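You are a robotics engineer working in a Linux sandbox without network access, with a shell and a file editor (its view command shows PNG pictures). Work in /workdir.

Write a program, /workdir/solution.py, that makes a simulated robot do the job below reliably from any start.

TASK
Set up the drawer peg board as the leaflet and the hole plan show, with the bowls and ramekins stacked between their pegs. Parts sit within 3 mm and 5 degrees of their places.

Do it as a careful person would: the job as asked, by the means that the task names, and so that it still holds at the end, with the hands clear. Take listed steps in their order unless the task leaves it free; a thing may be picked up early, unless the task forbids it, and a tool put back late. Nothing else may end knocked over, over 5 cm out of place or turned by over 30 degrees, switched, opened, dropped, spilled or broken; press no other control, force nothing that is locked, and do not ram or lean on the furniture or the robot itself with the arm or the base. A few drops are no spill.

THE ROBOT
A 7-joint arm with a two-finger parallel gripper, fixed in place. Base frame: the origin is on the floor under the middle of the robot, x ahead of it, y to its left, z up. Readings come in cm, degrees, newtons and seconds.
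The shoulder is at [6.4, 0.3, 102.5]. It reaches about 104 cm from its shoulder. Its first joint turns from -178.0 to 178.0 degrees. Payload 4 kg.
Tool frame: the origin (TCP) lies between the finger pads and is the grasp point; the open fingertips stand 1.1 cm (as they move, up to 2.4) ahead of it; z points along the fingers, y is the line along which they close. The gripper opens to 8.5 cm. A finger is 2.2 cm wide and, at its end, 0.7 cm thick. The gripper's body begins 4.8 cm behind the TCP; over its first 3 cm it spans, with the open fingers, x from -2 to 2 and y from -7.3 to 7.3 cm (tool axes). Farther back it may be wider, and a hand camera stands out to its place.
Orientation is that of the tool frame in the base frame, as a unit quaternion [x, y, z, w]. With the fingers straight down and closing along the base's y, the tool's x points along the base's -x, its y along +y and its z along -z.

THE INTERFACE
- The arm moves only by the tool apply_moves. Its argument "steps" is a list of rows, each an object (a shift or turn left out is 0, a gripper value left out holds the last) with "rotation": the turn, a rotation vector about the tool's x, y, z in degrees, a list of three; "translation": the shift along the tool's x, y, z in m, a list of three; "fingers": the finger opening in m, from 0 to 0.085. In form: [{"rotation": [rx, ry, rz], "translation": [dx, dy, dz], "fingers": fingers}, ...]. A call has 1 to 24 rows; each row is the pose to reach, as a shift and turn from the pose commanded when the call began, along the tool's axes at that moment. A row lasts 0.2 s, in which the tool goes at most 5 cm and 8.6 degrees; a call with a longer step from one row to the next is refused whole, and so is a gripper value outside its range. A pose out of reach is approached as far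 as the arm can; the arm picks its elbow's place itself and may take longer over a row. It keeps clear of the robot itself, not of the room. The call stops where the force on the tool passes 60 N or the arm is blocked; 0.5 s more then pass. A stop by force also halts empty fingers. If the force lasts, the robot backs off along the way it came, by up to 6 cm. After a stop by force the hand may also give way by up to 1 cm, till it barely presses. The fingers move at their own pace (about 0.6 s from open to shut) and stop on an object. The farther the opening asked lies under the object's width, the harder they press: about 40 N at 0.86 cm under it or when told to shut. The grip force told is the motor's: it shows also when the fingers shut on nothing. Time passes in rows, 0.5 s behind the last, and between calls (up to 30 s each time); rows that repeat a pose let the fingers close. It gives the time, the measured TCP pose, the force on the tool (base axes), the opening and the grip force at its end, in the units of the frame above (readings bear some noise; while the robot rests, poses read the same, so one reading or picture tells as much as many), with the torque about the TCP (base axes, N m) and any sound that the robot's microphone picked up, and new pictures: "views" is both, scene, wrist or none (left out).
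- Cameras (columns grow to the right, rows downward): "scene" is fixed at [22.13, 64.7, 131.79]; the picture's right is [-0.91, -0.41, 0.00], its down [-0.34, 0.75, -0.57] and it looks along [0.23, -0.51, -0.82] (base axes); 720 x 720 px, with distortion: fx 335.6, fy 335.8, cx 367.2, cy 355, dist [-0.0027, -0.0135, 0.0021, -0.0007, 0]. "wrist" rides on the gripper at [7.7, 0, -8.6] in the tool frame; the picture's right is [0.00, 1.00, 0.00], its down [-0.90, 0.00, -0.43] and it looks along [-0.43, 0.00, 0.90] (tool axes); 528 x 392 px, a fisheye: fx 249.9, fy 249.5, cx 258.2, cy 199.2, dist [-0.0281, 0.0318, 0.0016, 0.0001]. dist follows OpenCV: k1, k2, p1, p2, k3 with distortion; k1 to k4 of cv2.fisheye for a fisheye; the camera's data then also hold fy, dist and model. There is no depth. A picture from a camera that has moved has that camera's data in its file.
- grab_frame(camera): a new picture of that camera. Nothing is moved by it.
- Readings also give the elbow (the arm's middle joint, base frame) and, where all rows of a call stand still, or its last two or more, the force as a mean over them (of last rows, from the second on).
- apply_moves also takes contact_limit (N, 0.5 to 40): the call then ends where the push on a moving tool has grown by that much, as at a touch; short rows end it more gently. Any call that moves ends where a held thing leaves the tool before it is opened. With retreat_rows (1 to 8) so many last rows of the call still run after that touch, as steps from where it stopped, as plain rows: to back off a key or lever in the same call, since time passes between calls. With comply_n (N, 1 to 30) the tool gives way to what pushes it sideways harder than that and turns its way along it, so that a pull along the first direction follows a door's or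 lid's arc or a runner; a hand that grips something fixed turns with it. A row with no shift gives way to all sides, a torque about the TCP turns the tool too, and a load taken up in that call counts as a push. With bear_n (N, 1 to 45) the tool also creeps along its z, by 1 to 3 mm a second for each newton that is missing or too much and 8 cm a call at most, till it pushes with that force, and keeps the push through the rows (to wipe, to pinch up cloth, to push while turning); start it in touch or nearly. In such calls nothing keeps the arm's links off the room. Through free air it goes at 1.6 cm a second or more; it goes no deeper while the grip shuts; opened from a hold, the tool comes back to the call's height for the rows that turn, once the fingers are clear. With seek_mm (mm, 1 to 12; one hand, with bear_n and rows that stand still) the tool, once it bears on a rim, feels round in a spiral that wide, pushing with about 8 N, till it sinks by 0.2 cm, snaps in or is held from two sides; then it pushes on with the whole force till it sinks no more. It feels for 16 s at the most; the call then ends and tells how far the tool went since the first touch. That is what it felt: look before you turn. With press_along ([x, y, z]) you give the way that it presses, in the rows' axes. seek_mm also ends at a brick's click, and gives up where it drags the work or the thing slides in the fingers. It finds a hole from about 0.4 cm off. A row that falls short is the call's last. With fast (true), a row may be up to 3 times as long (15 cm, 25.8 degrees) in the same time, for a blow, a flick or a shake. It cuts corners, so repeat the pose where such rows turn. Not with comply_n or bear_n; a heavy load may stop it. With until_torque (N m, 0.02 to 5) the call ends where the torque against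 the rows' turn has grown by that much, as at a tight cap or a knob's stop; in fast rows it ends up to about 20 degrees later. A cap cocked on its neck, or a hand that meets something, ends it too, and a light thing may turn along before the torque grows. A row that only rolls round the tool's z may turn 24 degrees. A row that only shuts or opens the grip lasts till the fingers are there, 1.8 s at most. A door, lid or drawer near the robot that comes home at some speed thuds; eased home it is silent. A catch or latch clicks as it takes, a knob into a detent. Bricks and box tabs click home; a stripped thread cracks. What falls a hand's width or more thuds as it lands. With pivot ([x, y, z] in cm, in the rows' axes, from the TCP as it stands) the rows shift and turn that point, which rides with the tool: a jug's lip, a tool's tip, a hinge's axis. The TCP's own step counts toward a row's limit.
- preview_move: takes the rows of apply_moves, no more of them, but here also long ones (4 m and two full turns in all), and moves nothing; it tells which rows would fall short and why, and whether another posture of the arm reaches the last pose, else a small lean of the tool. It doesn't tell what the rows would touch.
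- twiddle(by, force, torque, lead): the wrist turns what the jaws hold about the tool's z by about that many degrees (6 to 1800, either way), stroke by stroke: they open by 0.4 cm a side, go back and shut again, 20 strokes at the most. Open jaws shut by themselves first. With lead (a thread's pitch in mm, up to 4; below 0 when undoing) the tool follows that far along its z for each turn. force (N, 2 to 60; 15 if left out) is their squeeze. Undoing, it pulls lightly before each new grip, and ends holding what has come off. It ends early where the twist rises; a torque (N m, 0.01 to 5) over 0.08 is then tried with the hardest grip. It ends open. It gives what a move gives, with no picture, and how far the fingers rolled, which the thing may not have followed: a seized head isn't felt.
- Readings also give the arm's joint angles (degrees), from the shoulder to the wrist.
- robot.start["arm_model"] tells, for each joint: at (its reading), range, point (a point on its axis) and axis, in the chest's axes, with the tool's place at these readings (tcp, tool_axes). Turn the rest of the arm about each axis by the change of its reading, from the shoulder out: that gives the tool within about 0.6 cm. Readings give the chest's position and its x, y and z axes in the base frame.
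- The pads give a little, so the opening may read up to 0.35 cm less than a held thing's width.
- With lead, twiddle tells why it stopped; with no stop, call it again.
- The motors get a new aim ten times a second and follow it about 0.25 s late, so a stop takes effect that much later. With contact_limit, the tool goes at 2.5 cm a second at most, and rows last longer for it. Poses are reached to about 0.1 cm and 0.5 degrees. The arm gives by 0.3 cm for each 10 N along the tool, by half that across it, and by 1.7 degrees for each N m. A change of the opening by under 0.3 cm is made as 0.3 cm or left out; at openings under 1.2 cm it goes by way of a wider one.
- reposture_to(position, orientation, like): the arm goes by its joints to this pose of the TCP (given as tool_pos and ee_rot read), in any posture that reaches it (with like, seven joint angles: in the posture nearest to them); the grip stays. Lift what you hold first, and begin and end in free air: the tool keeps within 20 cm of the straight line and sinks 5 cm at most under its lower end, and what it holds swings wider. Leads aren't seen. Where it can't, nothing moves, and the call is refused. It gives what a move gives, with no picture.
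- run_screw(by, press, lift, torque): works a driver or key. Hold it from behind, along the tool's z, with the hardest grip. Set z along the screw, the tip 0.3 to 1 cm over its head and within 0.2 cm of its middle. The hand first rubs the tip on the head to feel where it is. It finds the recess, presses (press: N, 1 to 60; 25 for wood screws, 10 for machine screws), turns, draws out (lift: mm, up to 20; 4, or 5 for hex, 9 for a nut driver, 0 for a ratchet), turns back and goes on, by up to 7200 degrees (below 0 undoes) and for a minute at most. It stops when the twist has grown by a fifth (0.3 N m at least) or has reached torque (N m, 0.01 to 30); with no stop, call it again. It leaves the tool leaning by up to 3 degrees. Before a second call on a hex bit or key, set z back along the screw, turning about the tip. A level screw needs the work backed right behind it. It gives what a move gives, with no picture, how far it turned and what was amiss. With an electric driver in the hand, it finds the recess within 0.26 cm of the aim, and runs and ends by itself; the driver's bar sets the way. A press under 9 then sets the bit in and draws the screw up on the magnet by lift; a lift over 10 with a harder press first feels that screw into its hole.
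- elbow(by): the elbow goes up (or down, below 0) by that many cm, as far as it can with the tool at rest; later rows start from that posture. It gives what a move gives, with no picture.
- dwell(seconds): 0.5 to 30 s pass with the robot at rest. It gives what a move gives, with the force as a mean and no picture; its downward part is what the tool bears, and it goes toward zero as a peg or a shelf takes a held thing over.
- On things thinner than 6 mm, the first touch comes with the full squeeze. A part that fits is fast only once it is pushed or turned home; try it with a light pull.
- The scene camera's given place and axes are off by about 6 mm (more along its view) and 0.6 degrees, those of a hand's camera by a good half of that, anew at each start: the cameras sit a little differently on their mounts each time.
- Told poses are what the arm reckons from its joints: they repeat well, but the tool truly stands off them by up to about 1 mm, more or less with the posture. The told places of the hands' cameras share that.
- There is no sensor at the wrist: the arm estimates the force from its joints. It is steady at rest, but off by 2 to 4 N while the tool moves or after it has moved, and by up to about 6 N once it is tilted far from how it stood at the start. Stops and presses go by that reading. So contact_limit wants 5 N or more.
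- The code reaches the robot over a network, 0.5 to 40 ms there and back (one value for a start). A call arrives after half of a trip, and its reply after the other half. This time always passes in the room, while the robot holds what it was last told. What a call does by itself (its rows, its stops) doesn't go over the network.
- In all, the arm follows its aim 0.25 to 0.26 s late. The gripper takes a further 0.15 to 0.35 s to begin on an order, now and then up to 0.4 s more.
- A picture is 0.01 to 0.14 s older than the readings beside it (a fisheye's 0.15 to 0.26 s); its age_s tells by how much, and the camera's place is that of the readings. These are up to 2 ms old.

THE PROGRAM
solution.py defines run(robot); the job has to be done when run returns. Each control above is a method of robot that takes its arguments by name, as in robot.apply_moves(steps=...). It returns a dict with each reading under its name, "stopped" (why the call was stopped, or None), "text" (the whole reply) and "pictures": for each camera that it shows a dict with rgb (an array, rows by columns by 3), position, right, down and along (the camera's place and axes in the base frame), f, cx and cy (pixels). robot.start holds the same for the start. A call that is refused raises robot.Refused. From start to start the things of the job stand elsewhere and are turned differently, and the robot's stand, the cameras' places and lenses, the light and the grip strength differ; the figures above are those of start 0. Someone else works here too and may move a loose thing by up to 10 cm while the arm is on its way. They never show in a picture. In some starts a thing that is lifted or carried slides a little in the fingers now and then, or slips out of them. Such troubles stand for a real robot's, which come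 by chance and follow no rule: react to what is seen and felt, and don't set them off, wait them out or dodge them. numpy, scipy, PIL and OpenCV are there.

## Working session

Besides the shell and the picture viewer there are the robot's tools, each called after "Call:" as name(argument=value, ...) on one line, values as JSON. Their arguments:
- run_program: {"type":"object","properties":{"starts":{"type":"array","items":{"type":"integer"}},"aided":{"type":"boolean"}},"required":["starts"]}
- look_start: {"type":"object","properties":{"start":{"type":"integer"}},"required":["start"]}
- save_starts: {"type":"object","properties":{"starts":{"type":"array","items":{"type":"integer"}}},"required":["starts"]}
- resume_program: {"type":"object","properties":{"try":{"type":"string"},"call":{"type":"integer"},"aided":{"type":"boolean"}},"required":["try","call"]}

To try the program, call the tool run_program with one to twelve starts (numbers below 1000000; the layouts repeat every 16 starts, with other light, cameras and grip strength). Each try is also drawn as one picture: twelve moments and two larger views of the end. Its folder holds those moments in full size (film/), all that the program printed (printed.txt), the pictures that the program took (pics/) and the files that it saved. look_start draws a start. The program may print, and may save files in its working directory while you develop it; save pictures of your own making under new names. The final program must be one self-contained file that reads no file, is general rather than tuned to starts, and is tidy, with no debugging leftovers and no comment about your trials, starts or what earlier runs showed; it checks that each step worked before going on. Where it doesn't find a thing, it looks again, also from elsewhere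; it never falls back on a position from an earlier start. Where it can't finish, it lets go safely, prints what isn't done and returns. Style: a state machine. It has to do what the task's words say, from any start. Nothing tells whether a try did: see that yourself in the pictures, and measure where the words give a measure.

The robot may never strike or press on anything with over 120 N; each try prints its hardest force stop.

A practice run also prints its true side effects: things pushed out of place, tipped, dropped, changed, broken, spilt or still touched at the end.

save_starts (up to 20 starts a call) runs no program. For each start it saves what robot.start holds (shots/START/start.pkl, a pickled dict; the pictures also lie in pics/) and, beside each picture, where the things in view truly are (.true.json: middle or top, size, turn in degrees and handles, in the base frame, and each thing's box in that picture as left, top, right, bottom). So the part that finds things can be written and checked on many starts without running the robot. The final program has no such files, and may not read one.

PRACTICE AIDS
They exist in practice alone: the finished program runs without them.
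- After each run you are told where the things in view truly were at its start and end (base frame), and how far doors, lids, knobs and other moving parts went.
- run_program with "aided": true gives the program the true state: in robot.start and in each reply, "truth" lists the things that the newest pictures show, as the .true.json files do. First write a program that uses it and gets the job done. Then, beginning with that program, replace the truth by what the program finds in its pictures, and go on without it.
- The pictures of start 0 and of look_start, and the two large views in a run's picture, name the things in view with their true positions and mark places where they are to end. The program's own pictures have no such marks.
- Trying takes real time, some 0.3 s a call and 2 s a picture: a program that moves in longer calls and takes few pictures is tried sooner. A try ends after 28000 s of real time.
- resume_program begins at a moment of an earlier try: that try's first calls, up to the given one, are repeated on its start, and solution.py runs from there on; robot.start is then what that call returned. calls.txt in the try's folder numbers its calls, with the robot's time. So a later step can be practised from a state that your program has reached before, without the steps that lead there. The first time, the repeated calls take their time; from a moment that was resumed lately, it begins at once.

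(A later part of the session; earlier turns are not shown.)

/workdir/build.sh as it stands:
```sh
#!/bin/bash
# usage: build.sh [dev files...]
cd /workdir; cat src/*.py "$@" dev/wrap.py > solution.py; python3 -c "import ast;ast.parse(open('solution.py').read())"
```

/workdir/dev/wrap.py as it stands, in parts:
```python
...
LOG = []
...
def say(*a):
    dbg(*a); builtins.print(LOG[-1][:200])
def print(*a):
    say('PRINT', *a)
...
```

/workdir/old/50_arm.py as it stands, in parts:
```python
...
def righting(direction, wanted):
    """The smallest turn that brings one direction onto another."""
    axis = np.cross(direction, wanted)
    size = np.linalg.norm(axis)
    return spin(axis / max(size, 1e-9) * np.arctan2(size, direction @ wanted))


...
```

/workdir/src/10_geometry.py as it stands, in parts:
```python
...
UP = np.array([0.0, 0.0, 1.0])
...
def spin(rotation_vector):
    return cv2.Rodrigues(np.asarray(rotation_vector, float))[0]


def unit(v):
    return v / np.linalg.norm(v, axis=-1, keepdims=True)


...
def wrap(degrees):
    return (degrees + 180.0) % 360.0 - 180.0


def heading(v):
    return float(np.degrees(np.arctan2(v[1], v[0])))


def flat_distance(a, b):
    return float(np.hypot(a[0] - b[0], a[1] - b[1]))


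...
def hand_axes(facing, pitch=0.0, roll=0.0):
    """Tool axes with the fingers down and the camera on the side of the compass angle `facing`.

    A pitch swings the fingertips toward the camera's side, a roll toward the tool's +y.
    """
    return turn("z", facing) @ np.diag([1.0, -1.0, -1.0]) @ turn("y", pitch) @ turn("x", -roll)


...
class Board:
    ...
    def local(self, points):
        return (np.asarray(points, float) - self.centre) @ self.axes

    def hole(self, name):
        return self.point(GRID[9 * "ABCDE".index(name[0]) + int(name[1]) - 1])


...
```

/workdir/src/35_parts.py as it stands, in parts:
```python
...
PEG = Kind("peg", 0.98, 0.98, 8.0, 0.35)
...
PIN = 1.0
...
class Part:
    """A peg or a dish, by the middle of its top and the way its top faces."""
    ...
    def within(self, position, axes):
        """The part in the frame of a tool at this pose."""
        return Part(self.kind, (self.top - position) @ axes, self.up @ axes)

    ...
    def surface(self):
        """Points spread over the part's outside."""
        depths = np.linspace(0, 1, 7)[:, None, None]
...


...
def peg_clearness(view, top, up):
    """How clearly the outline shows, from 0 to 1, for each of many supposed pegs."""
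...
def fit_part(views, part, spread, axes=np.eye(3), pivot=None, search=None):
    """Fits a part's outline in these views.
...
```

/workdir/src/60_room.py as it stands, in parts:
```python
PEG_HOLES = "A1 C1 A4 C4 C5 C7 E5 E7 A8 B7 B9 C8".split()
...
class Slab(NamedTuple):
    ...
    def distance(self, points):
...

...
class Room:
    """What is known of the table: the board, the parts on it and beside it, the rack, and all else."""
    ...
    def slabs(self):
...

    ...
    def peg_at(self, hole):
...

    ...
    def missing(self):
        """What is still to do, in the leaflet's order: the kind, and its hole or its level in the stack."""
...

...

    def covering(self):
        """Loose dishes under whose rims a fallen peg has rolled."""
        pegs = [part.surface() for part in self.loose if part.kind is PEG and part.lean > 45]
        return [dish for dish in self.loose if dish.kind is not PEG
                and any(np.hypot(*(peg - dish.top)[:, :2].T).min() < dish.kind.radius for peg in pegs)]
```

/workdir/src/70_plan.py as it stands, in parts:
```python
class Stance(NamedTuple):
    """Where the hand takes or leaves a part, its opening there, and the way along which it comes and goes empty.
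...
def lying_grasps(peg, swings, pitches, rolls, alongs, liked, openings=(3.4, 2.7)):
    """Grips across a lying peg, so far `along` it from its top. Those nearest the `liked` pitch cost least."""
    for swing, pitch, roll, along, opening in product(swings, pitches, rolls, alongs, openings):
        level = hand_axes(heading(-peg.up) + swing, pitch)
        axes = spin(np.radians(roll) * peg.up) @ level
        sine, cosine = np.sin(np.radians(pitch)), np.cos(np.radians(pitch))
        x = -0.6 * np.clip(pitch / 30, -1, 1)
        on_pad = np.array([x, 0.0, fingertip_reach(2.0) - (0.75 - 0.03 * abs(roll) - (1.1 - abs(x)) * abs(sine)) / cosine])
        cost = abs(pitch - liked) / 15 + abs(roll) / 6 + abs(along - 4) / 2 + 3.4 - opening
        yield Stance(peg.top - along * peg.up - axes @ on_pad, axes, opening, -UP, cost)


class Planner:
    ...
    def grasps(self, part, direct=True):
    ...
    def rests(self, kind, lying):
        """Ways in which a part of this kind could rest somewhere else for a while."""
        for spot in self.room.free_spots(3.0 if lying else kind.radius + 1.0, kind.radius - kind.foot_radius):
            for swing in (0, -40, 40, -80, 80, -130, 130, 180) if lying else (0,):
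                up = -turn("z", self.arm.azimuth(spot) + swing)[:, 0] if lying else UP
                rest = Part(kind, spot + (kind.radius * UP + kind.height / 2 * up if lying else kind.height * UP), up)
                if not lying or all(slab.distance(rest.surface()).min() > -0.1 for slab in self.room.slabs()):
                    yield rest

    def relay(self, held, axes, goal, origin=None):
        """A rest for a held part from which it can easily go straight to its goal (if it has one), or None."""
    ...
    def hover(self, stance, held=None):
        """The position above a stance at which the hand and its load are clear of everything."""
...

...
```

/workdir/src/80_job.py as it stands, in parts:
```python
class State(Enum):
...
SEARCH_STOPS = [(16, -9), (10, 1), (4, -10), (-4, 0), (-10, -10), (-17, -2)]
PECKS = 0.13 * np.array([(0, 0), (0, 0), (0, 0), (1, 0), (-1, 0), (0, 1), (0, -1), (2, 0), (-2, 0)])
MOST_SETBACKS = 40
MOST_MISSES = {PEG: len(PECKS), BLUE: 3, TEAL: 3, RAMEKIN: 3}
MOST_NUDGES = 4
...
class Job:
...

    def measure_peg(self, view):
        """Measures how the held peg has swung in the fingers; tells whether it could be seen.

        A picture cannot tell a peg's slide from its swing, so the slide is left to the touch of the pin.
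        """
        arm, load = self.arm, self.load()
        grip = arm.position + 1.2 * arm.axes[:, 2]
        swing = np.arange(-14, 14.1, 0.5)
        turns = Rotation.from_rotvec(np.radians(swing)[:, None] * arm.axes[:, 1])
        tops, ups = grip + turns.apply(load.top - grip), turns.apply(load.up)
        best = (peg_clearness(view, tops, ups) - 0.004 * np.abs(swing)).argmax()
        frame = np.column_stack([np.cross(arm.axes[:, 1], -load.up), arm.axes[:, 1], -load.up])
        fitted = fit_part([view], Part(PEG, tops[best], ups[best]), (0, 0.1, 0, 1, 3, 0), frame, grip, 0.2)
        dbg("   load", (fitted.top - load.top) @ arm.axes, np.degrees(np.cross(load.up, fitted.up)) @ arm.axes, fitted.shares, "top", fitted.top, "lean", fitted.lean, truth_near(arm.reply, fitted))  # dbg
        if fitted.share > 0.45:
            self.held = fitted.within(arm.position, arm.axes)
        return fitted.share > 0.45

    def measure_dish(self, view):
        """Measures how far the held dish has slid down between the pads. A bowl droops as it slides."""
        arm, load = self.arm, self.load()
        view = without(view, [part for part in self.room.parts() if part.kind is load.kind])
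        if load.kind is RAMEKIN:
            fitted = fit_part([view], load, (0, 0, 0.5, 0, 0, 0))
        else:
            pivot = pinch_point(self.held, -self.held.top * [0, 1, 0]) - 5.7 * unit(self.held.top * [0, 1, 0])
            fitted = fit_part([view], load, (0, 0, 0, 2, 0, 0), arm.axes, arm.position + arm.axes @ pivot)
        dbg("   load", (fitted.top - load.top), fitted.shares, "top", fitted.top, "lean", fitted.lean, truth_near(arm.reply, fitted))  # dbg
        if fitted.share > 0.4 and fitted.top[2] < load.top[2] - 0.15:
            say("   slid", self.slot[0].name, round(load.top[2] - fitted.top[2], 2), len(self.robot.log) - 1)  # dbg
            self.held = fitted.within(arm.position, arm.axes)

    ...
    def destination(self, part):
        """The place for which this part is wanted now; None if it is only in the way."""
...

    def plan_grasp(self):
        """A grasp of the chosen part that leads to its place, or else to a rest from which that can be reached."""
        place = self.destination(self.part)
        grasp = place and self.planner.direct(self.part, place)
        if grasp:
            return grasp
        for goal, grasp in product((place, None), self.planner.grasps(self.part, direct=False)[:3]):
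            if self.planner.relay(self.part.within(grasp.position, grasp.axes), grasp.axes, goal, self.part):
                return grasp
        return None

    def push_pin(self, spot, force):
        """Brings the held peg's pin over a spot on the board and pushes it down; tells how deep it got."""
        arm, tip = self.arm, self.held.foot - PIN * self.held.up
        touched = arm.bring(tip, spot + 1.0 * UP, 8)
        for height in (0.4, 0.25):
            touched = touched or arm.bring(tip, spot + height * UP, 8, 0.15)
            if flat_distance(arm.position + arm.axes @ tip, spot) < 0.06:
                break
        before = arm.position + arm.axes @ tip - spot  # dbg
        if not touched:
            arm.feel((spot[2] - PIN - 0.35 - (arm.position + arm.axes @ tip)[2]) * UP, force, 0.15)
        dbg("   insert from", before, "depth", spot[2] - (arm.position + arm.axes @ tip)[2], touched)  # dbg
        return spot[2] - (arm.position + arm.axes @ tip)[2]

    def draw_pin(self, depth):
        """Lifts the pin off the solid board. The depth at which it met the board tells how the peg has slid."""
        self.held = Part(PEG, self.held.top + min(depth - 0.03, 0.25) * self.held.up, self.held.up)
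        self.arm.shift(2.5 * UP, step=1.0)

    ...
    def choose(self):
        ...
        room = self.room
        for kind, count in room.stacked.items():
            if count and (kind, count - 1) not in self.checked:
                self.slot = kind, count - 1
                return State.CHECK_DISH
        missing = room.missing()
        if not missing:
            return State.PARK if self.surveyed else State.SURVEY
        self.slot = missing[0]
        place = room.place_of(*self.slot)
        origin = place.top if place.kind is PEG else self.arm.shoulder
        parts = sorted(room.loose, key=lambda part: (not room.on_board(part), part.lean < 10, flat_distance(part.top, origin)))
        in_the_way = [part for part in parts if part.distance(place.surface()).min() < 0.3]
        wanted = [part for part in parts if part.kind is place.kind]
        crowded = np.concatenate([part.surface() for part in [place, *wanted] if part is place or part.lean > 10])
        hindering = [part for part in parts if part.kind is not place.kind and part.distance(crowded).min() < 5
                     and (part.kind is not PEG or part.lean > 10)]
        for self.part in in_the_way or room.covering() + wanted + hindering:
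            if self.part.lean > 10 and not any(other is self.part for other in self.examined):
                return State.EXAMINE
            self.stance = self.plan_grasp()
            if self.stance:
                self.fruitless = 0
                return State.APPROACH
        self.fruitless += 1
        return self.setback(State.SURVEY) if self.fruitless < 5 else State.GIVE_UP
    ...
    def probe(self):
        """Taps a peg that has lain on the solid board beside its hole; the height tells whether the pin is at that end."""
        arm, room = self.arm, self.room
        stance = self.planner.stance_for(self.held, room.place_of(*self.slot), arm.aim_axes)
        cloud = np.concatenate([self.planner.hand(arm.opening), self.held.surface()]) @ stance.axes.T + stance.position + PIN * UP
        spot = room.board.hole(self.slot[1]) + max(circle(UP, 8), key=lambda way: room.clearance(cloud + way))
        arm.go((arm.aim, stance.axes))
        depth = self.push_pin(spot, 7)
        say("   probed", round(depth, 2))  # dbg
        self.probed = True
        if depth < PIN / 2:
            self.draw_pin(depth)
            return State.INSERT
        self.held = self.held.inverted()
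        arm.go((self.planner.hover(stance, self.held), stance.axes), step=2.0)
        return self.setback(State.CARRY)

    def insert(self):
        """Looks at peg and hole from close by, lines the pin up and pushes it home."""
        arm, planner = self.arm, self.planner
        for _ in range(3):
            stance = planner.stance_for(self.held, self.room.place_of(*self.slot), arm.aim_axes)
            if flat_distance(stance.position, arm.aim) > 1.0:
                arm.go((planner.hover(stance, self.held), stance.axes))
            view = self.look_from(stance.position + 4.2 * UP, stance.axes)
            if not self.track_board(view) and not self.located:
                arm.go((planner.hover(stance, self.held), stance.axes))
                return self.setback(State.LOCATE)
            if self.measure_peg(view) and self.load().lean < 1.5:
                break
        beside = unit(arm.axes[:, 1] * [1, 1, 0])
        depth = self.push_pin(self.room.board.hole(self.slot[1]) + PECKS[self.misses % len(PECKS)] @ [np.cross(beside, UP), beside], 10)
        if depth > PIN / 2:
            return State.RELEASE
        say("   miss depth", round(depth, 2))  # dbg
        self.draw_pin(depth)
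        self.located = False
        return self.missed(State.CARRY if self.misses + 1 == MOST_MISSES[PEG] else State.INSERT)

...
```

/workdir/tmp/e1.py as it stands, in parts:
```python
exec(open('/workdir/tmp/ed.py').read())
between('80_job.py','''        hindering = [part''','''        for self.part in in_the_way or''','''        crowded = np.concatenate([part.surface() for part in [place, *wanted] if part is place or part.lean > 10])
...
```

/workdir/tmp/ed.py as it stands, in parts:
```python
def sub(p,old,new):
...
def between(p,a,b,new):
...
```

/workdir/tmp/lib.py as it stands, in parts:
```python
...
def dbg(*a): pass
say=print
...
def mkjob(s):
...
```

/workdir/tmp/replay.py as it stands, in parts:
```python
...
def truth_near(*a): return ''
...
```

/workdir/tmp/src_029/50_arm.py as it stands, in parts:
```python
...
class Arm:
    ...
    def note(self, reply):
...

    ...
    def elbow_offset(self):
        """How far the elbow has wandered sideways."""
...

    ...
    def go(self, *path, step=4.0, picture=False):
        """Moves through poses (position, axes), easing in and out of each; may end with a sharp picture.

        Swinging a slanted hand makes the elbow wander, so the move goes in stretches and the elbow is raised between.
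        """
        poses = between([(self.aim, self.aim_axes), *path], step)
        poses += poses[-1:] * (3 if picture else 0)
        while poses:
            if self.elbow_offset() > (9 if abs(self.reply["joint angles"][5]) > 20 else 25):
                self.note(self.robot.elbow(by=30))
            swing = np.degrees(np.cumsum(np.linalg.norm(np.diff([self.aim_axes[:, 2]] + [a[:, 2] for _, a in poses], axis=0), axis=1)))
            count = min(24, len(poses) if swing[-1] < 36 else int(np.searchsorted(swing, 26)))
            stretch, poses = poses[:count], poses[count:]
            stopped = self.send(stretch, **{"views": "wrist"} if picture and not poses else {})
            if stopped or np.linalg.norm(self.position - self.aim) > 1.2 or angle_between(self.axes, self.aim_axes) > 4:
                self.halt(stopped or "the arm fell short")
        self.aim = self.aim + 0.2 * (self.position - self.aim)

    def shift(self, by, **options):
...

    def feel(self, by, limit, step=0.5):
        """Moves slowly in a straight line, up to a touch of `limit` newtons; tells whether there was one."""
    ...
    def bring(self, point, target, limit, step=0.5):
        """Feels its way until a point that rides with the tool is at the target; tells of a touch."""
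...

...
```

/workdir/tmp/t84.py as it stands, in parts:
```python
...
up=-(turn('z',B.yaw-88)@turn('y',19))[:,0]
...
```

```bash
cd /workdir && cp -r src tmp/src_033 && cat > tmp/p1.py <<'EOF'
exec(open('/workdir/tmp/ed.py').read())
between('src/80_job.py','    def measure_peg(self, view):','    def measure_dish(self, view):','''    def slanted(self):
        """Whether the camera sees the held peg from the side, rather than along its length."""
        return abs(self.held.up[0]) > 0.45

    def measure_peg(self, view):
        """Measures how the held peg has moved in the fingers; tells whether it could be seen.

        From the side a picture shows the peg's slide but hardly its swing; along its length it is the other way round.
        """
        arm, load, slanted = self.arm, self.load(), self.slanted()
        grip = arm.position + 1.2 * arm.axes[:, 2]
        steps = np.linspace(-1, 1, 57)[:, None]
        slide, swing = (1.4, 0.0) if slanted else (0.0, 14.0)
        turns = Rotation.from_rotvec(np.radians(swing) * steps * arm.axes[:, 1])
        tops, ups = grip + turns.apply(load.top - grip) + slide * steps * load.up, turns.apply(load.up)
        best = (peg_clearness(view, tops, ups) - 0.056 * np.abs(steps[:, 0])).argmax()
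        frame = np.column_stack([np.cross(arm.axes[:, 1], -load.up), arm.axes[:, 1], -load.up])
        fitted = fit_part([view], Part(PEG, tops[best], ups[best]), (0, 0.1, slide / 5, 1, swing / 5, 0), frame, grip, 0.2)
        dbg("   load", (fitted.top - load.top) @ arm.axes, np.degrees(np.cross(load.up, fitted.up)) @ arm.axes, fitted.shares, "top", fitted.top, "lean", fitted.lean, truth_near(arm.reply, fitted))  # dbg
        if fitted.share > 0.45:
            self.held = fitted.within(arm.position, arm.axes)
        return fitted.share > 0.45

''')
between('src/80_job.py','    def push_pin(self, spot, force):','    def draw_pin(self, depth):','''    def push_pin(self, spot):
        """Brings the held peg's pin over a spot on the board and pushes it down; tells how deep it got.

        A firm touch swings the peg in the fingers. Where the camera would not see that, the touch is made gently.
        """
        arm, tip = self.arm, self.held.foot - PIN * self.held.up

        def offset():
            return arm.position + arm.axes @ tip - spot

        touched = arm.bring(tip, spot + 1.0 * UP, 8)
        for height in (0.4, 0.25):
            touched = touched or arm.bring(tip, spot + height * UP, 8, 0.15)
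            if np.hypot(*offset()[:2]) < 0.06:
                break
        before = offset()  # dbg
        if self.slanted() and not touched:
            touched = arm.feel(-(0.45 + offset()[2]) * UP, 7, 0.05)
        if not touched:
            arm.feel(-(PIN + 0.35 + offset()[2]) * UP, 10, 0.15)
        dbg("   insert from", before, "to", offset(), touched)  # dbg
        return -offset()[2]

''')
sub('src/80_job.py','self.push_pin(spot, 7)','self.push_pin(spot)')
sub('src/80_job.py','''        depth = self.push_pin(self.room.board.hole(self.slot[1]) + PECKS[self.misses % len(PECKS)] @ [np.cross(beside, UP), beside], 10)
''','''        peck = (SLANTED_PECKS if self.slanted() else PECKS)[self.misses % len(PECKS)] @ [np.cross(UP, beside), beside]
        depth = self.push_pin(self.room.board.hole(self.slot[1]) + peck)
        if self.slanted() and depth > PIN / 2: say("   in at peck", self.misses, "pitch", round(np.degrees(np.arcsin(-self.held.up[0]))))  # dbg
''')
sub('src/80_job.py','''(0, -1), (2, 0), (-2, 0)])
''','''(0, -1), (2, 0), (-2, 0)])
SLANTED_PECKS = 0.18 * np.array([(0, 0), (1, 0), (-1, 0), (2, 0), (-2, 0), (0.5, 0.8), (0.5, -0.8), (3, 0), (4, 0)])
''')
sub('src/80_job.py','''        self.slot = missing[0]
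''','''        holes = [slot for slot in missing if slot[0] is PEG]
        self.slot = holes[self.fruitless % len(holes)] if holes else missing[0]
''')
sub('src/80_job.py','room.covering() + wanted','room.covering(room.loose) + wanted')
between('src/60_room.py','    def covering(self):','@@@','') if False else None
sub('src/60_room.py','''    def covering(self):
        """Loose dishes under whose rims a fallen peg has rolled."""
        pegs = [part.surface() for part in self.loose if part.kind is PEG and part.lean > 45]
''','''    def covering(self, parts):
        """Loose dishes under whose rims a peg among these parts is lying."""
        pegs = [part.surface() for part in parts if part.kind is PEG and part.lean > 45]
''')
sub('src/70_plan.py','''                if not lying or all(slab.distance(rest.surface()).min() > -0.1 for slab in self.room.slabs()):
''','''                if not self.room.covering([rest]) and all(slab.distance(rest.surface()).min() > -0.1 for slab in self.room.slabs()):
''')
sub('src/70_plan.py','''        level = hand_axes(heading(-peg.up) + swing, pitch)
        axes = spin(np.radians(roll) * peg.up) @ level
''','''        axes = spin(np.radians(roll) * peg.up) @ slope @ hand_axes(heading(-peg.up) + swing, pitch)
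''')
sub('src/70_plan.py','''    for swing, pitch, roll, along, opening in product(swings, pitches, rolls, alongs, openings):
''','''    slope = righting(unit(peg.up * [1, 1, 0]), peg.up)
    for swing, pitch, roll, along, opening in product(swings, pitches, rolls, alongs, openings):
''')
between('src/50_arm.py','''        poses = between([(self.aim, self.aim_axes), *path], step)''','''            stretch, poses = poses[:count], poses[count:]''','''        def swing():
            pointing = [self.aim_axes[:, 2]] + [axes[:, 2] for _, axes in poses]
            return np.degrees(np.cumsum(np.linalg.norm(np.diff(pointing, axis=0), axis=1)))

        poses = between([(self.aim, self.aim_axes), *path], step)
        poses += poses[-1:] * (3 if picture else 0)
        wide = swing()[-1] > 30
        while poses:
            if self.elbow_offset() > (9 if abs(self.reply["joint angles"][5]) > 20 else 12 if wide else 25):
                self.note(self.robot.elbow(by=30))
            count = min(24, int(np.searchsorted(swing(), 13)) if wide and swing()[-1] > 17 else len(poses))
''')
EOF
cat tmp/ed.py; python3 tmp/p1.py && sed -n '/def go/,/def shift/p' src/50_arm.py && python3 tmp/t84.py | head -9
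```

```text
def sub(p,old,new):
    p='/workdir/src/'+p; s=open(p).read(); assert s.count(old)==1,(p,old,s.count(old)); open(p,'w').write(s.replace(old,new))
def between(p,a,b,new):
    p='/workdir/src/'+p; s=open(p).read(); i=s.index(a); k=s.index(b,i) if b else len(s); open(p,'w').write(s[:i]+new+s[k:])Traceback (most recent call last):
  File "/workdir/tmp/p1.py", line 2, in <module>
    between('src/80_job.py','    def measure_peg(self, view):','    def measure_dish(self, view):','''    def slanted(self):
    ~~~~~~~^^^^^^^^^^^^^^^^^^^^^^^^^^^^^^^^^^^^^^^^^^^^^^^^^^^^^^^^^^^^^^^^^^^^^^^^^^^^^^^^^^^^^^^^^^^^^^^^^^^^^^^^^^^^^^^^^
            """Whether the camera sees the held peg from the side, rather than along its length."""
            ^^^^^^^^^^^^^^^^^^^^^^^^^^^^^^^^^^^^^^^^^^^^^^^^^^^^^^^^^^^^^^^^^^^^^^^^^^^^^^^^^^^^^^^
    ...<20 lines>...
    
    
    ''')
    ^^^^
  File "<string>", line 4, in between
FileNotFoundError: [Errno 2] No such file or directory: '/workdir/src/src/80_job.py'
```

```bash
cd /workdir && sed -i "s#'src/#'#g" tmp/p1.py && python3 tmp/p1.py && sed -n '/def go/,/def shift/p' src/50_arm.py && python3 tmp/t84.py | head -9
```

```text
    def go(self, *path, step=4.0, picture=False):
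        """Moves through poses (position, axes), easing in and out of each; may end with a sharp picture.

        Swinging a slanted hand makes the elbow wander, so the move goes in stretches and the elbow is raised between.
        """
        def swing():
            pointing = [self.aim_axes[:, 2]] + [axes[:, 2] for _, axes in poses]
            return np.degrees(np.cumsum(np.linalg.norm(np.diff(pointing, axis=0), axis=1)))

        poses = between([(self.aim, self.aim_axes), *path], step)
        poses += poses[-1:] * (3 if picture else 0)
        wide = swing()[-1] > 30
        while poses:
            if self.elbow_offset() > (9 if abs(self.reply["joint angles"][5]) > 20 else 12 if wide else 25):
                self.note(self.robot.elbow(by=30))
            count = min(24, int(np.searchsorted(swing(), 13)) if wide and swing()[-1] > 17 else len(poses))
            stretch, poses = poses[:count], poses[count:]
            stopped = self.send(stretch, **{"views": "wrist"} if picture and not poses else {})
            if stopped or np.linalg.norm(self.position - self.aim) > 1.2 or angle_between(self.axes, self.aim_axes) > 4:
                self.halt(stopped or "the arm fell short")
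        self.aim = self.aim + 0.2 * (self.position - self.aim)

    def shift(self, by, **options):
71.0 [-14.53  -8.19   2.05]
direct 0 other 16 0.22466158866882324
[-14.38 -12.4    2.6 ] 1.3807606842089601 [4.16 0.   0.84] [ 0.97 -0.   -0.26] True True
[-14.43 -11.08   3.05] 1.779237671862905 [ 2.81 -0.    1.2 ] [ 0.97 -0.   -0.26] True True
[-14.34 -13.72   2.14] 1.792256742530291 [5.52 0.   0.47] [ 0.97 -0.   -0.26] True True
[-14.38 -12.4    2.6 ] 2.3749326854236075 [4.16 0.   0.84] [ 0.97 -0.   -0.26] True True
[-14.48  -9.75   3.51] 2.4742901820712633 [1.46 0.   1.56] [ 0.97 -0.   -0.26] True True
[-14.43 -11.08   3.05] 2.479237671862905 [ 2.81 -0.    1.2 ] [ 0.97 -0.   -0.26] True True
Stance(position=array([28.91, 32.58, 78.11]), axes=array([[ 0.66,  0.75,  0.05],
```

```bash
cd /workdir && cat > dev/relay.py <<'EOF'

MOST_SETBACKS = 120
class Job(Job):
    def grasp(self):
        state = super().grasp()
        if self.held and self.held.kind is PEG and self.part.lean < 10: self.trusted = False
        return state
    def choose(self):
        if len(self.robot.log) > 950 or len(self.room.seated) == 12: return State.PARK
        return super().choose()
    def setback(self, state):
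        self.setbacks += 1
        if state is State.SURVEY or self.robot.tag == 'EXAMINE': say('   setback', self.robot.tag, len(self.robot.log) - 1)
        return state if self.setbacks <= MOST_SETBACKS else State.GIVE_UP
EOF
cat > dev/quiet.py <<'EOF'

QUIET = ('relay', 'examined', 'probed', 'miss')
EOF
python3 - <<'EOF'
p='/workdir/dev/wrap.py'; s=open(p).read()
s=s.replace("    dbg(*a); builtins.print(LOG[-1][:200])","    dbg(*a)\n    if LOG[-1].split()[0] not in globals().get('QUIET', ()): builtins.print(LOG[-1][:200])")
open(p,'w').write(s)
EOF
./build.sh dev/relay.py dev/quiet.py
```

```text
(no output)
```

Call:
run_program(starts=[12,1,7,8], aided=true)

```text
start 12: the program ran to its end; ended at 448 s after 226 calls; force stops 0; side effects: none; picture: runs/034_start12/film.png
truly, at the start (base frame, cm): drawer peg board middle [51.6, 11.0, 74.7], turned -91.0 degrees; drawer peg middle [32.5, 31.7, 78.9], turned -88.0 degrees; drawer peg middle [32.6, 27.5, 78.9], turned -88.0 degrees; drawer peg middle [32.7, 23.3, 78.9], turned -88.0 degrees; drawer peg middle [32.8, 19.1, 78.9], turned -88.0 degrees; drawer peg middle [32.9, 14.9, 78.9], turned -88.0 degrees; drawer peg middle [33.0, 10.7, 78.9], turned -88.0 degrees; drawer peg middle [33.2, 6.5, 78.9], turned -88.0 degrees; drawer peg middle [33.3, 2.3, 78.9], turned -88.0 degrees; drawer peg middle [33.4, -1.9, 78.9], turned -88.0 degrees; drawer peg middle [33.5, -6.1, 78.9], turned -88.0 degrees; drawer peg middle [33.6, -10.3, 78.9], turned -88.0 degrees; drawer peg middle [33.7, -14.5, 78.9], turned -88.0 degrees; blue dessert bowl middle [44.5, 38.5, 76.6], turned -90.0 degrees; blue dessert bowl middle [57.9, 37.8, 76.6], turned -89.0 degrees; teal dip bowl middle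 [45.4, -15.2, 76.0], turned -11.0 degrees
truly, at the end (base frame, cm): drawer peg board middle [51.6, 11.0, 74.7], turned -91.0 degrees; drawer peg middle [51.6, -1.0, 79.0], turned 160.0 degrees; drawer peg middle [44.3, 27.2, 79.0], turned -136.0 degrees; drawer peg middle [52.3, 27.0, 79.0], turned -131.0 degrees; drawer peg middle [59.9, 10.8, 79.0], turned -111.0 degrees; drawer peg middle [44.0, 15.1, 79.0], turned -120.0 degrees; drawer peg middle [52.0, 14.9, 79.0], turned -128.0 degrees; drawer peg middle [51.9, 11.0, 79.0], turned -104.0 degrees; drawer peg middle [51.7, 3.0, 79.0], turned -36.0 degrees; drawer peg middle [59.7, 2.8, 79.0], turned -27.0 degrees; drawer peg middle [43.6, -0.8, 79.0], turned -19.0 degrees; drawer peg middle [47.7, 3.0, 79.0], turned -40.0 degrees; drawer peg middle [47.5, -5.0, 79.0], turned -63.0 degrees; blue dessert bowl middle [44.5, 38.5, 76.6], turned -90.0 degrees; blue dessert bowl middle [57.9, 37.8, 76.6], turned -89.0 degrees; teal dip bowl middle [45.4, -15.2, 76.0], turned -11.0 degrees
PRINT Not done: blue bowl 1, blue bowl 2, teal bowl 1, teal bowl 2, teal bowl 3, ramekin 1, ramekin 2, ramekin 3.

start 1: the program ran to its end; ended at 444 s after 224 calls; force stops 0; side effects: none; picture: runs/034_start1/film.png
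truly, at the start (base frame, cm): drawer peg board middle [43.8, 36.5, 74.7], turned -47.0 degrees; drawer peg middle [19.0, 38.7, 78.9], turned -50.0 degrees; drawer peg middle [21.7, 35.5, 78.9], turned -50.0 degrees; drawer peg middle [24.4, 32.3, 78.9], turned -50.0 degrees; drawer peg middle [27.1, 29.1, 78.9], turned -50.0 degrees; drawer peg middle [29.8, 25.9, 78.9], turned -50.0 degrees; drawer peg middle [32.5, 22.6, 78.9], turned -50.0 degrees; drawer peg middle [35.2, 19.4, 78.9], turned -50.0 degrees; drawer peg middle [37.9, 16.2, 78.9], turned -50.0 degrees; drawer peg middle [40.6, 13.0, 78.9], turned -50.0 degrees; drawer peg middle [43.3, 9.8, 78.9], turned -50.0 degrees; drawer peg middle [46.0, 6.5, 78.9], turned -50.0 degrees; drawer peg middle [48.7, 3.3, 78.9], turned -50.0 degrees; blue dessert bowl middle [18.4, 51.6, 76.6], turned -45.0 degrees; blue dessert bowl middle [29.5, 60.5, 76.6], turned -43.0 degrees; teal dip bowl middle [58.1, 13.9, 76.0], turned 128.0 degrees
truly, at the end (base frame, cm): drawer peg board middle [43.8, 36.5, 74.7], turned -47.0 degrees; drawer peg middle [27.2, 43.0, 79.0], turned -95.0 degrees; drawer peg middle [33.1, 48.5, 79.0], turned -89.0 degrees; drawer peg middle [49.9, 42.1, 79.0], turned -113.0 degrees; drawer peg middle [35.4, 34.2, 79.0], turned -122.0 degrees; drawer peg middle [41.3, 39.6, 79.0], turned -115.0 degrees; drawer peg middle [44.0, 36.7, 79.0], turned -48.0 degrees; drawer peg middle [49.4, 30.9, 79.0], turned 18.0 degrees; drawer peg middle [55.3, 36.3, 79.0], turned -20.0 degrees; drawer peg middle [46.2, 22.5, 79.0], turned -14.0 degrees; drawer peg middle [46.5, 28.1, 79.0], turned 8.0 degrees; drawer peg middle [51.9, 22.2, 79.0], turned -2.0 degrees; drawer peg middle [52.1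, 27.9, 79.0], turned -72.0 degrees; blue dessert bowl middle [18.4, 51.6, 76.6], turned -45.0 degrees; blue dessert bowl middle [29.5, 60.5, 76.6], turned -43.0 degrees; teal dip bowl middle [58.1, 13.9, 76.0], turned 128.0 degrees
PRINT Not done: blue bowl 1, blue bowl 2, teal bowl 1, teal bowl 2, teal bowl 3, ramekin 1, ramekin 2, ramekin 3.

start 7: the program ran to its end; ended at 458 s after 227 calls; force stops 0; side effects: none; picture: runs/034_start7/film.png
truly, at the start (base frame, cm): drawer peg board middle [45.3, 52.5, 74.7], turned -46.0 degrees; drawer peg middle [8.5, 58.3, 78.9], turned -43.0 degrees; drawer peg middle [11.6, 55.4, 78.9], turned -43.0 degrees; drawer peg middle [14.7, 52.6, 78.9], turned -43.0 degrees; drawer peg middle [17.7, 49.7, 78.9], turned -43.0 degrees; drawer peg middle [20.8, 46.9, 78.9], turned -43.0 degrees; drawer peg middle [23.9, 44.0, 78.9], turned -43.0 degrees; drawer peg middle [27.0, 41.2, 78.9], turned -43.0 degrees; drawer peg middle [30.0, 38.3, 78.9], turned -43.0 degrees; drawer peg middle [33.1, 35.4, 78.9], turned -43.0 degrees; drawer peg middle [36.2, 32.6, 78.9], turned -43.0 degrees; drawer peg middle [39.3, 29.7, 78.9], turned -43.0 degrees; drawer peg middle [42.4, 26.9, 78.9], turned -43.0 degrees; blue dessert bowl middle [19.2, 66.0, 76.6], turned -47.0 degrees; blue dessert bowl middle [30.1, 76.2, 76.6], turned -51.0 degrees; teal dip bowl middle [50.3, 20.7, 76.0], turned -54.0 degrees
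truly, at the end (base frame, cm): drawer peg board middle [45.3, 52.5, 74.7], turned -46.0 degrees; drawer peg middle [53.9, 44.0, 79.0], turned -147.0 degrees; drawer peg middle [53.8, 38.4, 79.0], turned -113.0 degrees; drawer peg middle [48.2, 44.2, 79.0], turned -110.0 degrees; drawer peg middle [28.6, 58.7, 79.0], turned -76.0 degrees; drawer peg middle [34.4, 64.2, 79.0], turned -102.0 degrees; drawer peg middle [51.2, 58.3, 79.0], turned -52.0 degrees; drawer peg middle [37.0, 50.0, 79.0], turned -108.0 degrees; drawer peg middle [42.8, 55.5, 79.0], turned -102.0 degrees; drawer peg middle [45.5, 52.7, 79.0], turned -52.0 degrees; drawer peg middle [51.1, 47.0, 79.0], turned 13.0 degrees; drawer peg middle [56.8, 52.5, 79.0], turned 18.0 degrees; drawer peg middle [48.1, 38.5, 79.0], turned -36.0 degrees; blue dessert bowl middle [19.2, 66.0, 76.6], turned -47.0 degrees; blue dessert bowl middle [30.1, 76.2, 76.6], turned -51.0 degrees; teal dip bowl middle [50.3, 20.7, 76.0], turned -54.0 degrees
PRINT Not done: blue bowl 1, blue bowl 2, teal bowl 1, teal bowl 2, teal bowl 3, ramekin 1, ramekin 2, ramekin 3.

start 8: the program ran to its end; ended at 455 s after 225 calls; force stops 0; side effects: none; picture: runs/034_start8/film.png
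truly, at the start (base frame, cm): drawer peg board middle [49.4, 38.3, 74.7], turned -46.0 degrees; drawer peg middle [17.1, 40.7, 78.9], turned -44.0 degrees; drawer peg middle [20.1, 37.8, 78.9], turned -44.0 degrees; drawer peg middle [23.2, 34.9, 78.9], turned -44.0 degrees; drawer peg middle [26.2, 31.9, 78.9], turned -44.0 degrees; drawer peg middle [29.2, 29.0, 78.9], turned -44.0 degrees; drawer peg middle [32.2, 26.1, 78.9], turned -44.0 degrees; drawer peg middle [35.2, 23.1, 78.9], turned -44.0 degrees; drawer peg middle [38.2, 20.2, 78.9], turned -44.0 degrees; drawer peg middle [41.2, 17.3, 78.9], turned -44.0 degrees; drawer peg middle [44.2, 14.3, 78.9], turned -44.0 degrees; drawer peg middle [47.2, 11.4, 78.9], turned -44.0 degrees; drawer peg middle [50.2, 8.5, 78.9], turned -44.0 degrees; blue dessert bowl middle [25.5, 51.6, 76.6], turned -45.0 degrees; blue dessert bowl middle [36.1, 62.2, 76.6], turned -45.0 degrees; teal dip bowl middle [62.2, 13.6, 76.0], turned -58.0 degrees
truly, at the end (base frame, cm): drawer peg board middle [49.4, 38.3, 74.7], turned -46.0 degrees; drawer peg middle [58.0, 29.9, 79.0], turned -151.0 degrees; drawer peg middle [57.9, 24.2, 79.0], turned -115.0 degrees; drawer peg middle [32.7, 44.5, 79.0], turned -70.0 degrees; drawer peg middle [38.5, 50.0, 79.0], turned -104.0 degrees; drawer peg middle [46.8, 41.4, 79.0], turned -53.0 degrees; drawer peg middle [41.0, 35.8, 79.0], turned 15.0 degrees; drawer peg middle [49.6, 38.5, 79.0], turned -39.0 degrees; drawer peg middle [55.3, 44.1, 79.0], turned -33.0 degrees; drawer peg middle [55.1, 32.7, 79.0], turned -12.0 degrees; drawer peg middle [60.8, 38.3, 79.0], turned -6.0 degrees; drawer peg middle [52.1, 24.3, 79.0], turned -1.0 degrees; drawer peg middle [52.3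, 30.0, 79.0], turned -27.0 degrees; blue dessert bowl middle [25.5, 51.6, 76.6], turned -45.0 degrees; blue dessert bowl middle [36.1, 62.2, 76.6], turned -45.0 degrees; teal dip bowl middle [62.2, 13.6, 76.0], turned -58.0 degrees
PRINT Not done: blue bowl 1, blue bowl 2, teal bowl 1, teal bowl 2, teal bowl 3, ramekin 1, ramekin 2, ramekin 3.
```

```bash
cd /workdir && cat >> dev/relay.py <<'EOF'
_upright = upright_grasps
def upright_grasps(part, outward, facings):
    for stance in _upright(part, outward, facings):
        if stance.axes[2, 2] > -0.78: yield stance
EOF
./build.sh dev/relay.py dev/quiet.py; cat > tmp/t85.py <<'EOF'
exec(open('/workdir/tmp/lib.py').read())
_upright = upright_grasps
def upright_grasps(part, outward, facings):
    for stance in _upright(part, outward, facings):
        if stance.axes[2, 2] > -0.78: yield stance
for s in (12,7,8):
    j=mkjob(s); room=j.room; B=room.board
    peg=sorted([p for p in room.loose if p.kind is PEG],key=lambda p:flat_distance(p.top,room.peg_at('A1').top))[0]
    j.slot=(PEG,'A1'); j.part=peg; g=j.plan_grasp(); print(g is not None)
    room.loose.remove(peg); r=j.planner.relay(peg.within(g.position,g.axes),g.axes,room.peg_at('A1')); print(r and B.local(r.middle))
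EOF
python3 tmp/t85.py
```

```text
False
Traceback (most recent call last):
  File "/workdir/tmp/t85.py", line 10, in <module>
    room.loose.remove(peg); r=j.planner.relay(peg.within(g.position,g.axes),g.axes,room.peg_at('A1')); print(r and B.local(r.middle))
                                                         ^^^^^^^^^^
AttributeError: 'NoneType' object has no attribute 'position'
```

```bash
cd /workdir && python3 - <<'EOF'
s=open('/workdir/dev/relay.py').read()
s=s.replace("_upright(part, outward, facings):\n        if","_upright(part, outward, outward + np.arange(-180, 180, 20)):\n        if")
s=s.replace("    def choose(self):","""    def plan_grasp(self):
        if self.part.lean > 10: return super().plan_grasp()
        for grasp in self.planner.grasps(self.part)[:4]:
            if self.planner.relay(self.part.within(grasp.position, grasp.axes), grasp.axes, self.destination(self.part), self.part): return grasp
    def choose(self):""")
open('/workdir/dev/relay.py','w').write(s)
EOF
cat > tmp/t85.py <<'EOF'
exec(open('/workdir/tmp/lib.py').read()); exec(open('/workdir/dev/relay.py').read())
for s in (12,7,8,5):
    j=mkjob(s); room=j.room; B=room.board; t=time.time()
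    for peg in sorted([p for p in room.loose if p.kind is PEG],key=lambda p:flat_distance(p.top,room.peg_at('A1').top)):
        j.slot=(PEG,'A1'); j.part=peg; g=j.plan_grasp(); print(g is not None,len(j.planner.grasps(peg)))
        if g: break
    room.loose.remove(peg); r=j.planner.relay(peg.within(g.position,g.axes),g.axes,room.peg_at('A1')); print(r and B.local(r.middle),time.time()-t)
EOF
timeout 500 python3 tmp/t85.py
```

```text
False 0
False 1
False 3
False 1
False 0
False 1
False 0
False 0
False 0
False 0
False 0
False 0
Traceback (most recent call last):
  File "/workdir/tmp/t85.py", line 7, in <module>
    room.loose.remove(peg); r=j.planner.relay(peg.within(g.position,g.axes),g.axes,room.peg_at('A1')); print(r and B.local(r.middle),time.time()-t)
                                                         ^^^^^^^^^^
AttributeError: 'NoneType' object has no attribute 'position'
```

```bash
cd /workdir && cat > dev/cycle.py <<'EOF'

DROP = {PEG: 1.0}
_missing = Room.missing
SKIP = []
Room.missing = lambda self: [m for m in _missing(self) if m[1] not in SKIP]
class Job(Job):
    def examine(self):
        self.drops['swap'] = 1
        return super().examine()
    def release(self):
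        if self.goal or not self.slanted(): return super().release()
        arm = self.arm; arm.shift(2.5 * UP, step=1.0)
        SKIP.extend(PEG_HOLES[len(SKIP):len(SKIP) + 1]); self.slot = self.room.missing()[0]
        if len(SKIP) >= 8: return State.GIVE_UP
        self.trusted = False; self.drops[self.slot] = 1
        arm.go((self.planner.hover(Stance(arm.aim, arm.aim_axes, 2.0, -UP), self.held), arm.aim_axes))
        return State.CARRY
    def choose(self):
        if len(self.robot.log) > 560: return State.PARK
        return super().choose()
EOF
./build.sh dev/drop.py dev/cycle.py dev/quiet.py
```

```text
(no output)
```

Call:
run_program(starts=[12,2,7], aided=true)

```text
start 12: the program ran to its end; ended at 1059 s after 577 calls; force stops 0; side effects: none; picture: runs/035_start12/film.png
truly, at the start (base frame, cm): drawer peg board middle [51.6, 11.0, 74.7], turned -91.0 degrees; drawer peg middle [32.5, 31.7, 78.9], turned -88.0 degrees; drawer peg middle [32.6, 27.5, 78.9], turned -88.0 degrees; drawer peg middle [32.7, 23.3, 78.9], turned -88.0 degrees; drawer peg middle [32.8, 19.1, 78.9], turned -88.0 degrees; drawer peg middle [32.9, 14.9, 78.9], turned -88.0 degrees; drawer peg middle [33.0, 10.7, 78.9], turned -88.0 degrees; drawer peg middle [33.2, 6.5, 78.9], turned -88.0 degrees; drawer peg middle [33.3, 2.3, 78.9], turned -88.0 degrees; drawer peg middle [33.4, -1.9, 78.9], turned -88.0 degrees; drawer peg middle [33.5, -6.1, 78.9], turned -88.0 degrees; drawer peg middle [33.6, -10.3, 78.9], turned -88.0 degrees; drawer peg middle [33.7, -14.5, 78.9], turned -88.0 degrees; blue dessert bowl middle [44.5, 38.5, 76.6], turned -90.0 degrees; blue dessert bowl middle [57.9, 37.8, 76.6], turned -89.0 degrees; teal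 dip bowl middle [45.4, -15.2, 76.0], turned -11.0 degrees
truly, at the end (base frame, cm): drawer peg board middle [51.6, 11.0, 74.7], turned -91.0 degrees; drawer peg middle [31.5, 32.2, 79.0], turned -91.0 degrees; drawer peg middle [54.6, 20.6, 76.5], turned -146.0 degrees; drawer peg middle [32.7, 23.3, 78.9], turned -88.0 degrees; drawer peg middle [32.8, 19.1, 78.9], turned -88.0 degrees; drawer peg middle [32.9, 14.9, 78.9], turned -88.0 degrees; drawer peg middle [33.0, 10.7, 78.9], turned -88.0 degrees; drawer peg middle [33.2, 6.5, 78.9], turned -88.0 degrees; drawer peg middle [33.3, 2.3, 78.9], turned -88.0 degrees; drawer peg middle [33.4, -1.9, 78.9], turned -88.0 degrees; drawer peg middle [33.5, -6.1, 78.9], turned -88.0 degrees; drawer peg middle [33.6, -10.3, 78.9], turned -88.0 degrees; drawer peg middle [33.7, -14.5, 78.9], turned -88.0 degrees; blue dessert bowl middle [49.9, 6.0, 78.1], turned 171.0 degrees; blue dessert bowl middle [57.9, 37.8, 76.6], turned -89.0 degrees; teal dip bowl middle [45.4, -15.2, 76.0], turned -11.0 degrees
   halted: DROPPED
   TRUE peg [-20.7 -20.9   3.5] tilt 16
   TRUE peg [-19.6 -12.2  -0.5] tilt 90
   in at peck 0 pitch 40
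   in at peck 0 pitch 35
   in at peck 0 pitch 35
   in at peck 0 pitch 35
PRINT Not done: peg in C5, peg in C7, peg in E5, peg in E7, peg in A8, peg in B7, peg in B9, peg in C8, blue bowl 1, blue bowl 2, teal bowl 1, teal bowl 2, teal bowl 3, ramekin 1, ramekin 2, ramekin 3

start 2: the program ran to its end; ended at 1070 s after 615 calls; force stops 0; side effects: none; picture: runs/035_start2/film.png
truly, at the start (base frame, cm): drawer peg board middle [47.7, 31.4, 74.7], turned -44.0 degrees; drawer peg middle [14.9, 36.4, 78.9], turned -42.0 degrees; drawer peg middle [18.0, 33.6, 78.9], turned -42.0 degrees; drawer peg middle [21.1, 30.7, 78.9], turned -42.0 degrees; drawer peg middle [24.2, 27.9, 78.9], turned -42.0 degrees; drawer peg middle [27.3, 25.1, 78.9], turned -42.0 degrees; drawer peg middle [30.4, 22.3, 78.9], turned -42.0 degrees; drawer peg middle [33.5, 19.4, 78.9], turned -42.0 degrees; drawer peg middle [36.6, 16.6, 78.9], turned -42.0 degrees; drawer peg middle [39.7, 13.8, 78.9], turned -42.0 degrees; drawer peg middle [42.8, 11.0, 78.9], turned -42.0 degrees; drawer peg middle [46.0, 8.1, 78.9], turned -42.0 degrees; drawer peg middle [49.1, 5.3, 78.9], turned -42.0 degrees; blue dessert bowl middle [23.3, 47.2, 76.6], turned -54.0 degrees; blue dessert bowl middle [34.2, 57.3, 76.6], turned 41.0 degrees; teal dip bowl middle [60.5, 8.8, 76.0], turned -45.0 degrees
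truly, at the end (base frame, cm): drawer peg board middle [47.7, 31.4, 74.7], turned -44.0 degrees; drawer peg middle [14.9, 36.4, 78.9], turned -42.0 degrees; drawer peg middle [18.0, 33.6, 78.9], turned -42.0 degrees; drawer peg middle [21.1, 30.7, 78.9], turned -42.0 degrees; drawer peg middle [44.5, 35.8, 76.5], turned -148.0 degrees; drawer peg middle [27.3, 25.1, 78.9], turned -42.0 degrees; drawer peg middle [30.4, 22.3, 78.9], turned -42.0 degrees; drawer peg middle [33.5, 19.4, 78.9], turned -42.0 degrees; drawer peg middle [36.6, 16.6, 78.9], turned -42.0 degrees; drawer peg middle [39.7, 13.8, 78.9], turned -42.0 degrees; drawer peg middle [42.8, 11.0, 78.9], turned -42.0 degrees; drawer peg middle [46.0, 8.1, 78.9], turned -42.0 degrees; drawer peg middle [49.1, 5.3, 78.9], turned -42.0 degrees; blue dessert bowl middle [23.3, 47.2, 76.6], turned -54.0 degrees; blue dessert bowl middle [34.2, 57.3, 76.6], turned 41.0 degrees; teal dip bowl middle [60.5, 8.8, 76.0], turned -45.0 degrees
   halted: DROPPED
   TRUE peg [-1.1 14.2 -0.5] tilt 90
   halted: stopped in row 24: the held thing left the tool; the commanded pose is now the measured one
   TRUE peg [ 3.2 -6.1  1. ] tilt 90
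   in at peck 0 pitch 55
   in at peck 0 pitch 35
   in at peck 0 pitch 35
   halted: stopped in row 5: the held thing left the tool; the commanded pose is now the measured one
   TRUE peg [-4.5  0.6  1. ] tilt 90
   in at peck 0 pitch 35
   in at peck 0 pitch 35
   halted: stopped in row 5: the held thing left the tool; the commanded pose is now the measured one
   TRUE peg [4.1 1.8 1. ] tilt 90
   in at peck 0 pitch 35
   in at peck 0 pitch 35
PRINT Not done: peg in E7, peg in A8, peg in B7, peg in B9, peg in C8, blue bowl 1, blue bowl 2, teal bowl 1, teal bowl 2, teal bowl 3, ramekin 1, ramekin 2, ramekin 3.

start 7: the program ran to its end; ended at 1055 s after 576 calls; force stops 0; side effects: none; picture: runs/035_start7/film.png
truly, at the start (base frame, cm): drawer peg board middle [45.3, 52.5, 74.7], turned -46.0 degrees; drawer peg middle [8.5, 58.3, 78.9], turned -43.0 degrees; drawer peg middle [11.6, 55.4, 78.9], turned -43.0 degrees; drawer peg middle [14.7, 52.6, 78.9], turned -43.0 degrees; drawer peg middle [17.7, 49.7, 78.9], turned -43.0 degrees; drawer peg middle [20.8, 46.9, 78.9], turned -43.0 degrees; drawer peg middle [23.9, 44.0, 78.9], turned -43.0 degrees; drawer peg middle [27.0, 41.2, 78.9], turned -43.0 degrees; drawer peg middle [30.0, 38.3, 78.9], turned -43.0 degrees; drawer peg middle [33.1, 35.4, 78.9], turned -43.0 degrees; drawer peg middle [36.2, 32.6, 78.9], turned -43.0 degrees; drawer peg middle [39.3, 29.7, 78.9], turned -43.0 degrees; drawer peg middle [42.4, 26.9, 78.9], turned -43.0 degrees; blue dessert bowl middle [19.2, 66.0, 76.6], turned -47.0 degrees; blue dessert bowl middle [30.1, 76.2, 76.6], turned -51.0 degrees; teal dip bowl middle [50.3, 20.7, 76.0], turned -54.0 degrees
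truly, at the end (base frame, cm): drawer peg board middle [45.3, 52.5, 74.7], turned -46.0 degrees; drawer peg middle [8.5, 58.3, 78.9], turned -43.0 degrees; drawer peg middle [11.6, 55.4, 78.9], turned -43.0 degrees; drawer peg middle [14.7, 52.6, 78.9], turned -43.0 degrees; drawer peg middle [28.6, 58.7, 79.0], turned -105.0 degrees; drawer peg middle [28.4, 46.0, 75.0], turned -135.0 degrees; drawer peg middle [23.9, 44.0, 78.9], turned -43.0 degrees; drawer peg middle [27.0, 41.2, 78.9], turned -43.0 degrees; drawer peg middle [30.0, 38.3, 78.9], turned -43.0 degrees; drawer peg middle [33.1, 35.4, 78.9], turned -43.0 degrees; drawer peg middle [36.2, 32.6, 78.9], turned -43.0 degrees; drawer peg middle [39.3, 29.7, 78.9], turned -43.0 degrees; drawer peg middle [42.4, 26.9, 78.9], turned -43.0 degrees; blue dessert bowl middle [19.2, 66.0, 76.6], turned -47.0 degrees; blue dessert bowl middle [30.1, 76.2, 76.6], turned -51.0 degrees; teal dip bowl middle [50.3, 20.7, 76.0], turned -54.0 degrees
   halted: DROPPED
   halted: DROPPED
   TRUE peg [-13.4  -9.5   1. ] tilt 90
   in at peck 0 pitch 35
   in at peck 2 pitch 35
   setback RELEASE 296
   TRUE peg [-0.9  0.1  1.1] tilt 90
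   halted: stopped in row 1: the held thing left the tool; the commanded pose is now the measured one
   TRUE peg [ -7.  -17.1  -0.5] tilt 90
   moved peg None
   setback APPROACH 401
   TRUE peg [ -7.  -17.1  -0.4] tilt 90
   moved peg None
   setback APPROACH 448
   TRUE peg [ -7.  -17.2  -0.5] tilt 90
   moved peg None
   setback APPROACH 495
   TRUE peg [ -7.  -17.1  -0.4] tilt 90
   moved peg None
   setback APPROACH 541
   TRUE peg [ -7.  -17.1  -0.5] tilt 90
PRINT Not done: peg in A4, peg in C4, peg in C5, peg in C7, peg in E5, peg in E7, peg in A8, peg in B7, peg in B9, peg in C8, blue bowl 1, blue bowl 2, teal bowl 1, teal bowl 2, teal bowl 3, ramekin 1
```

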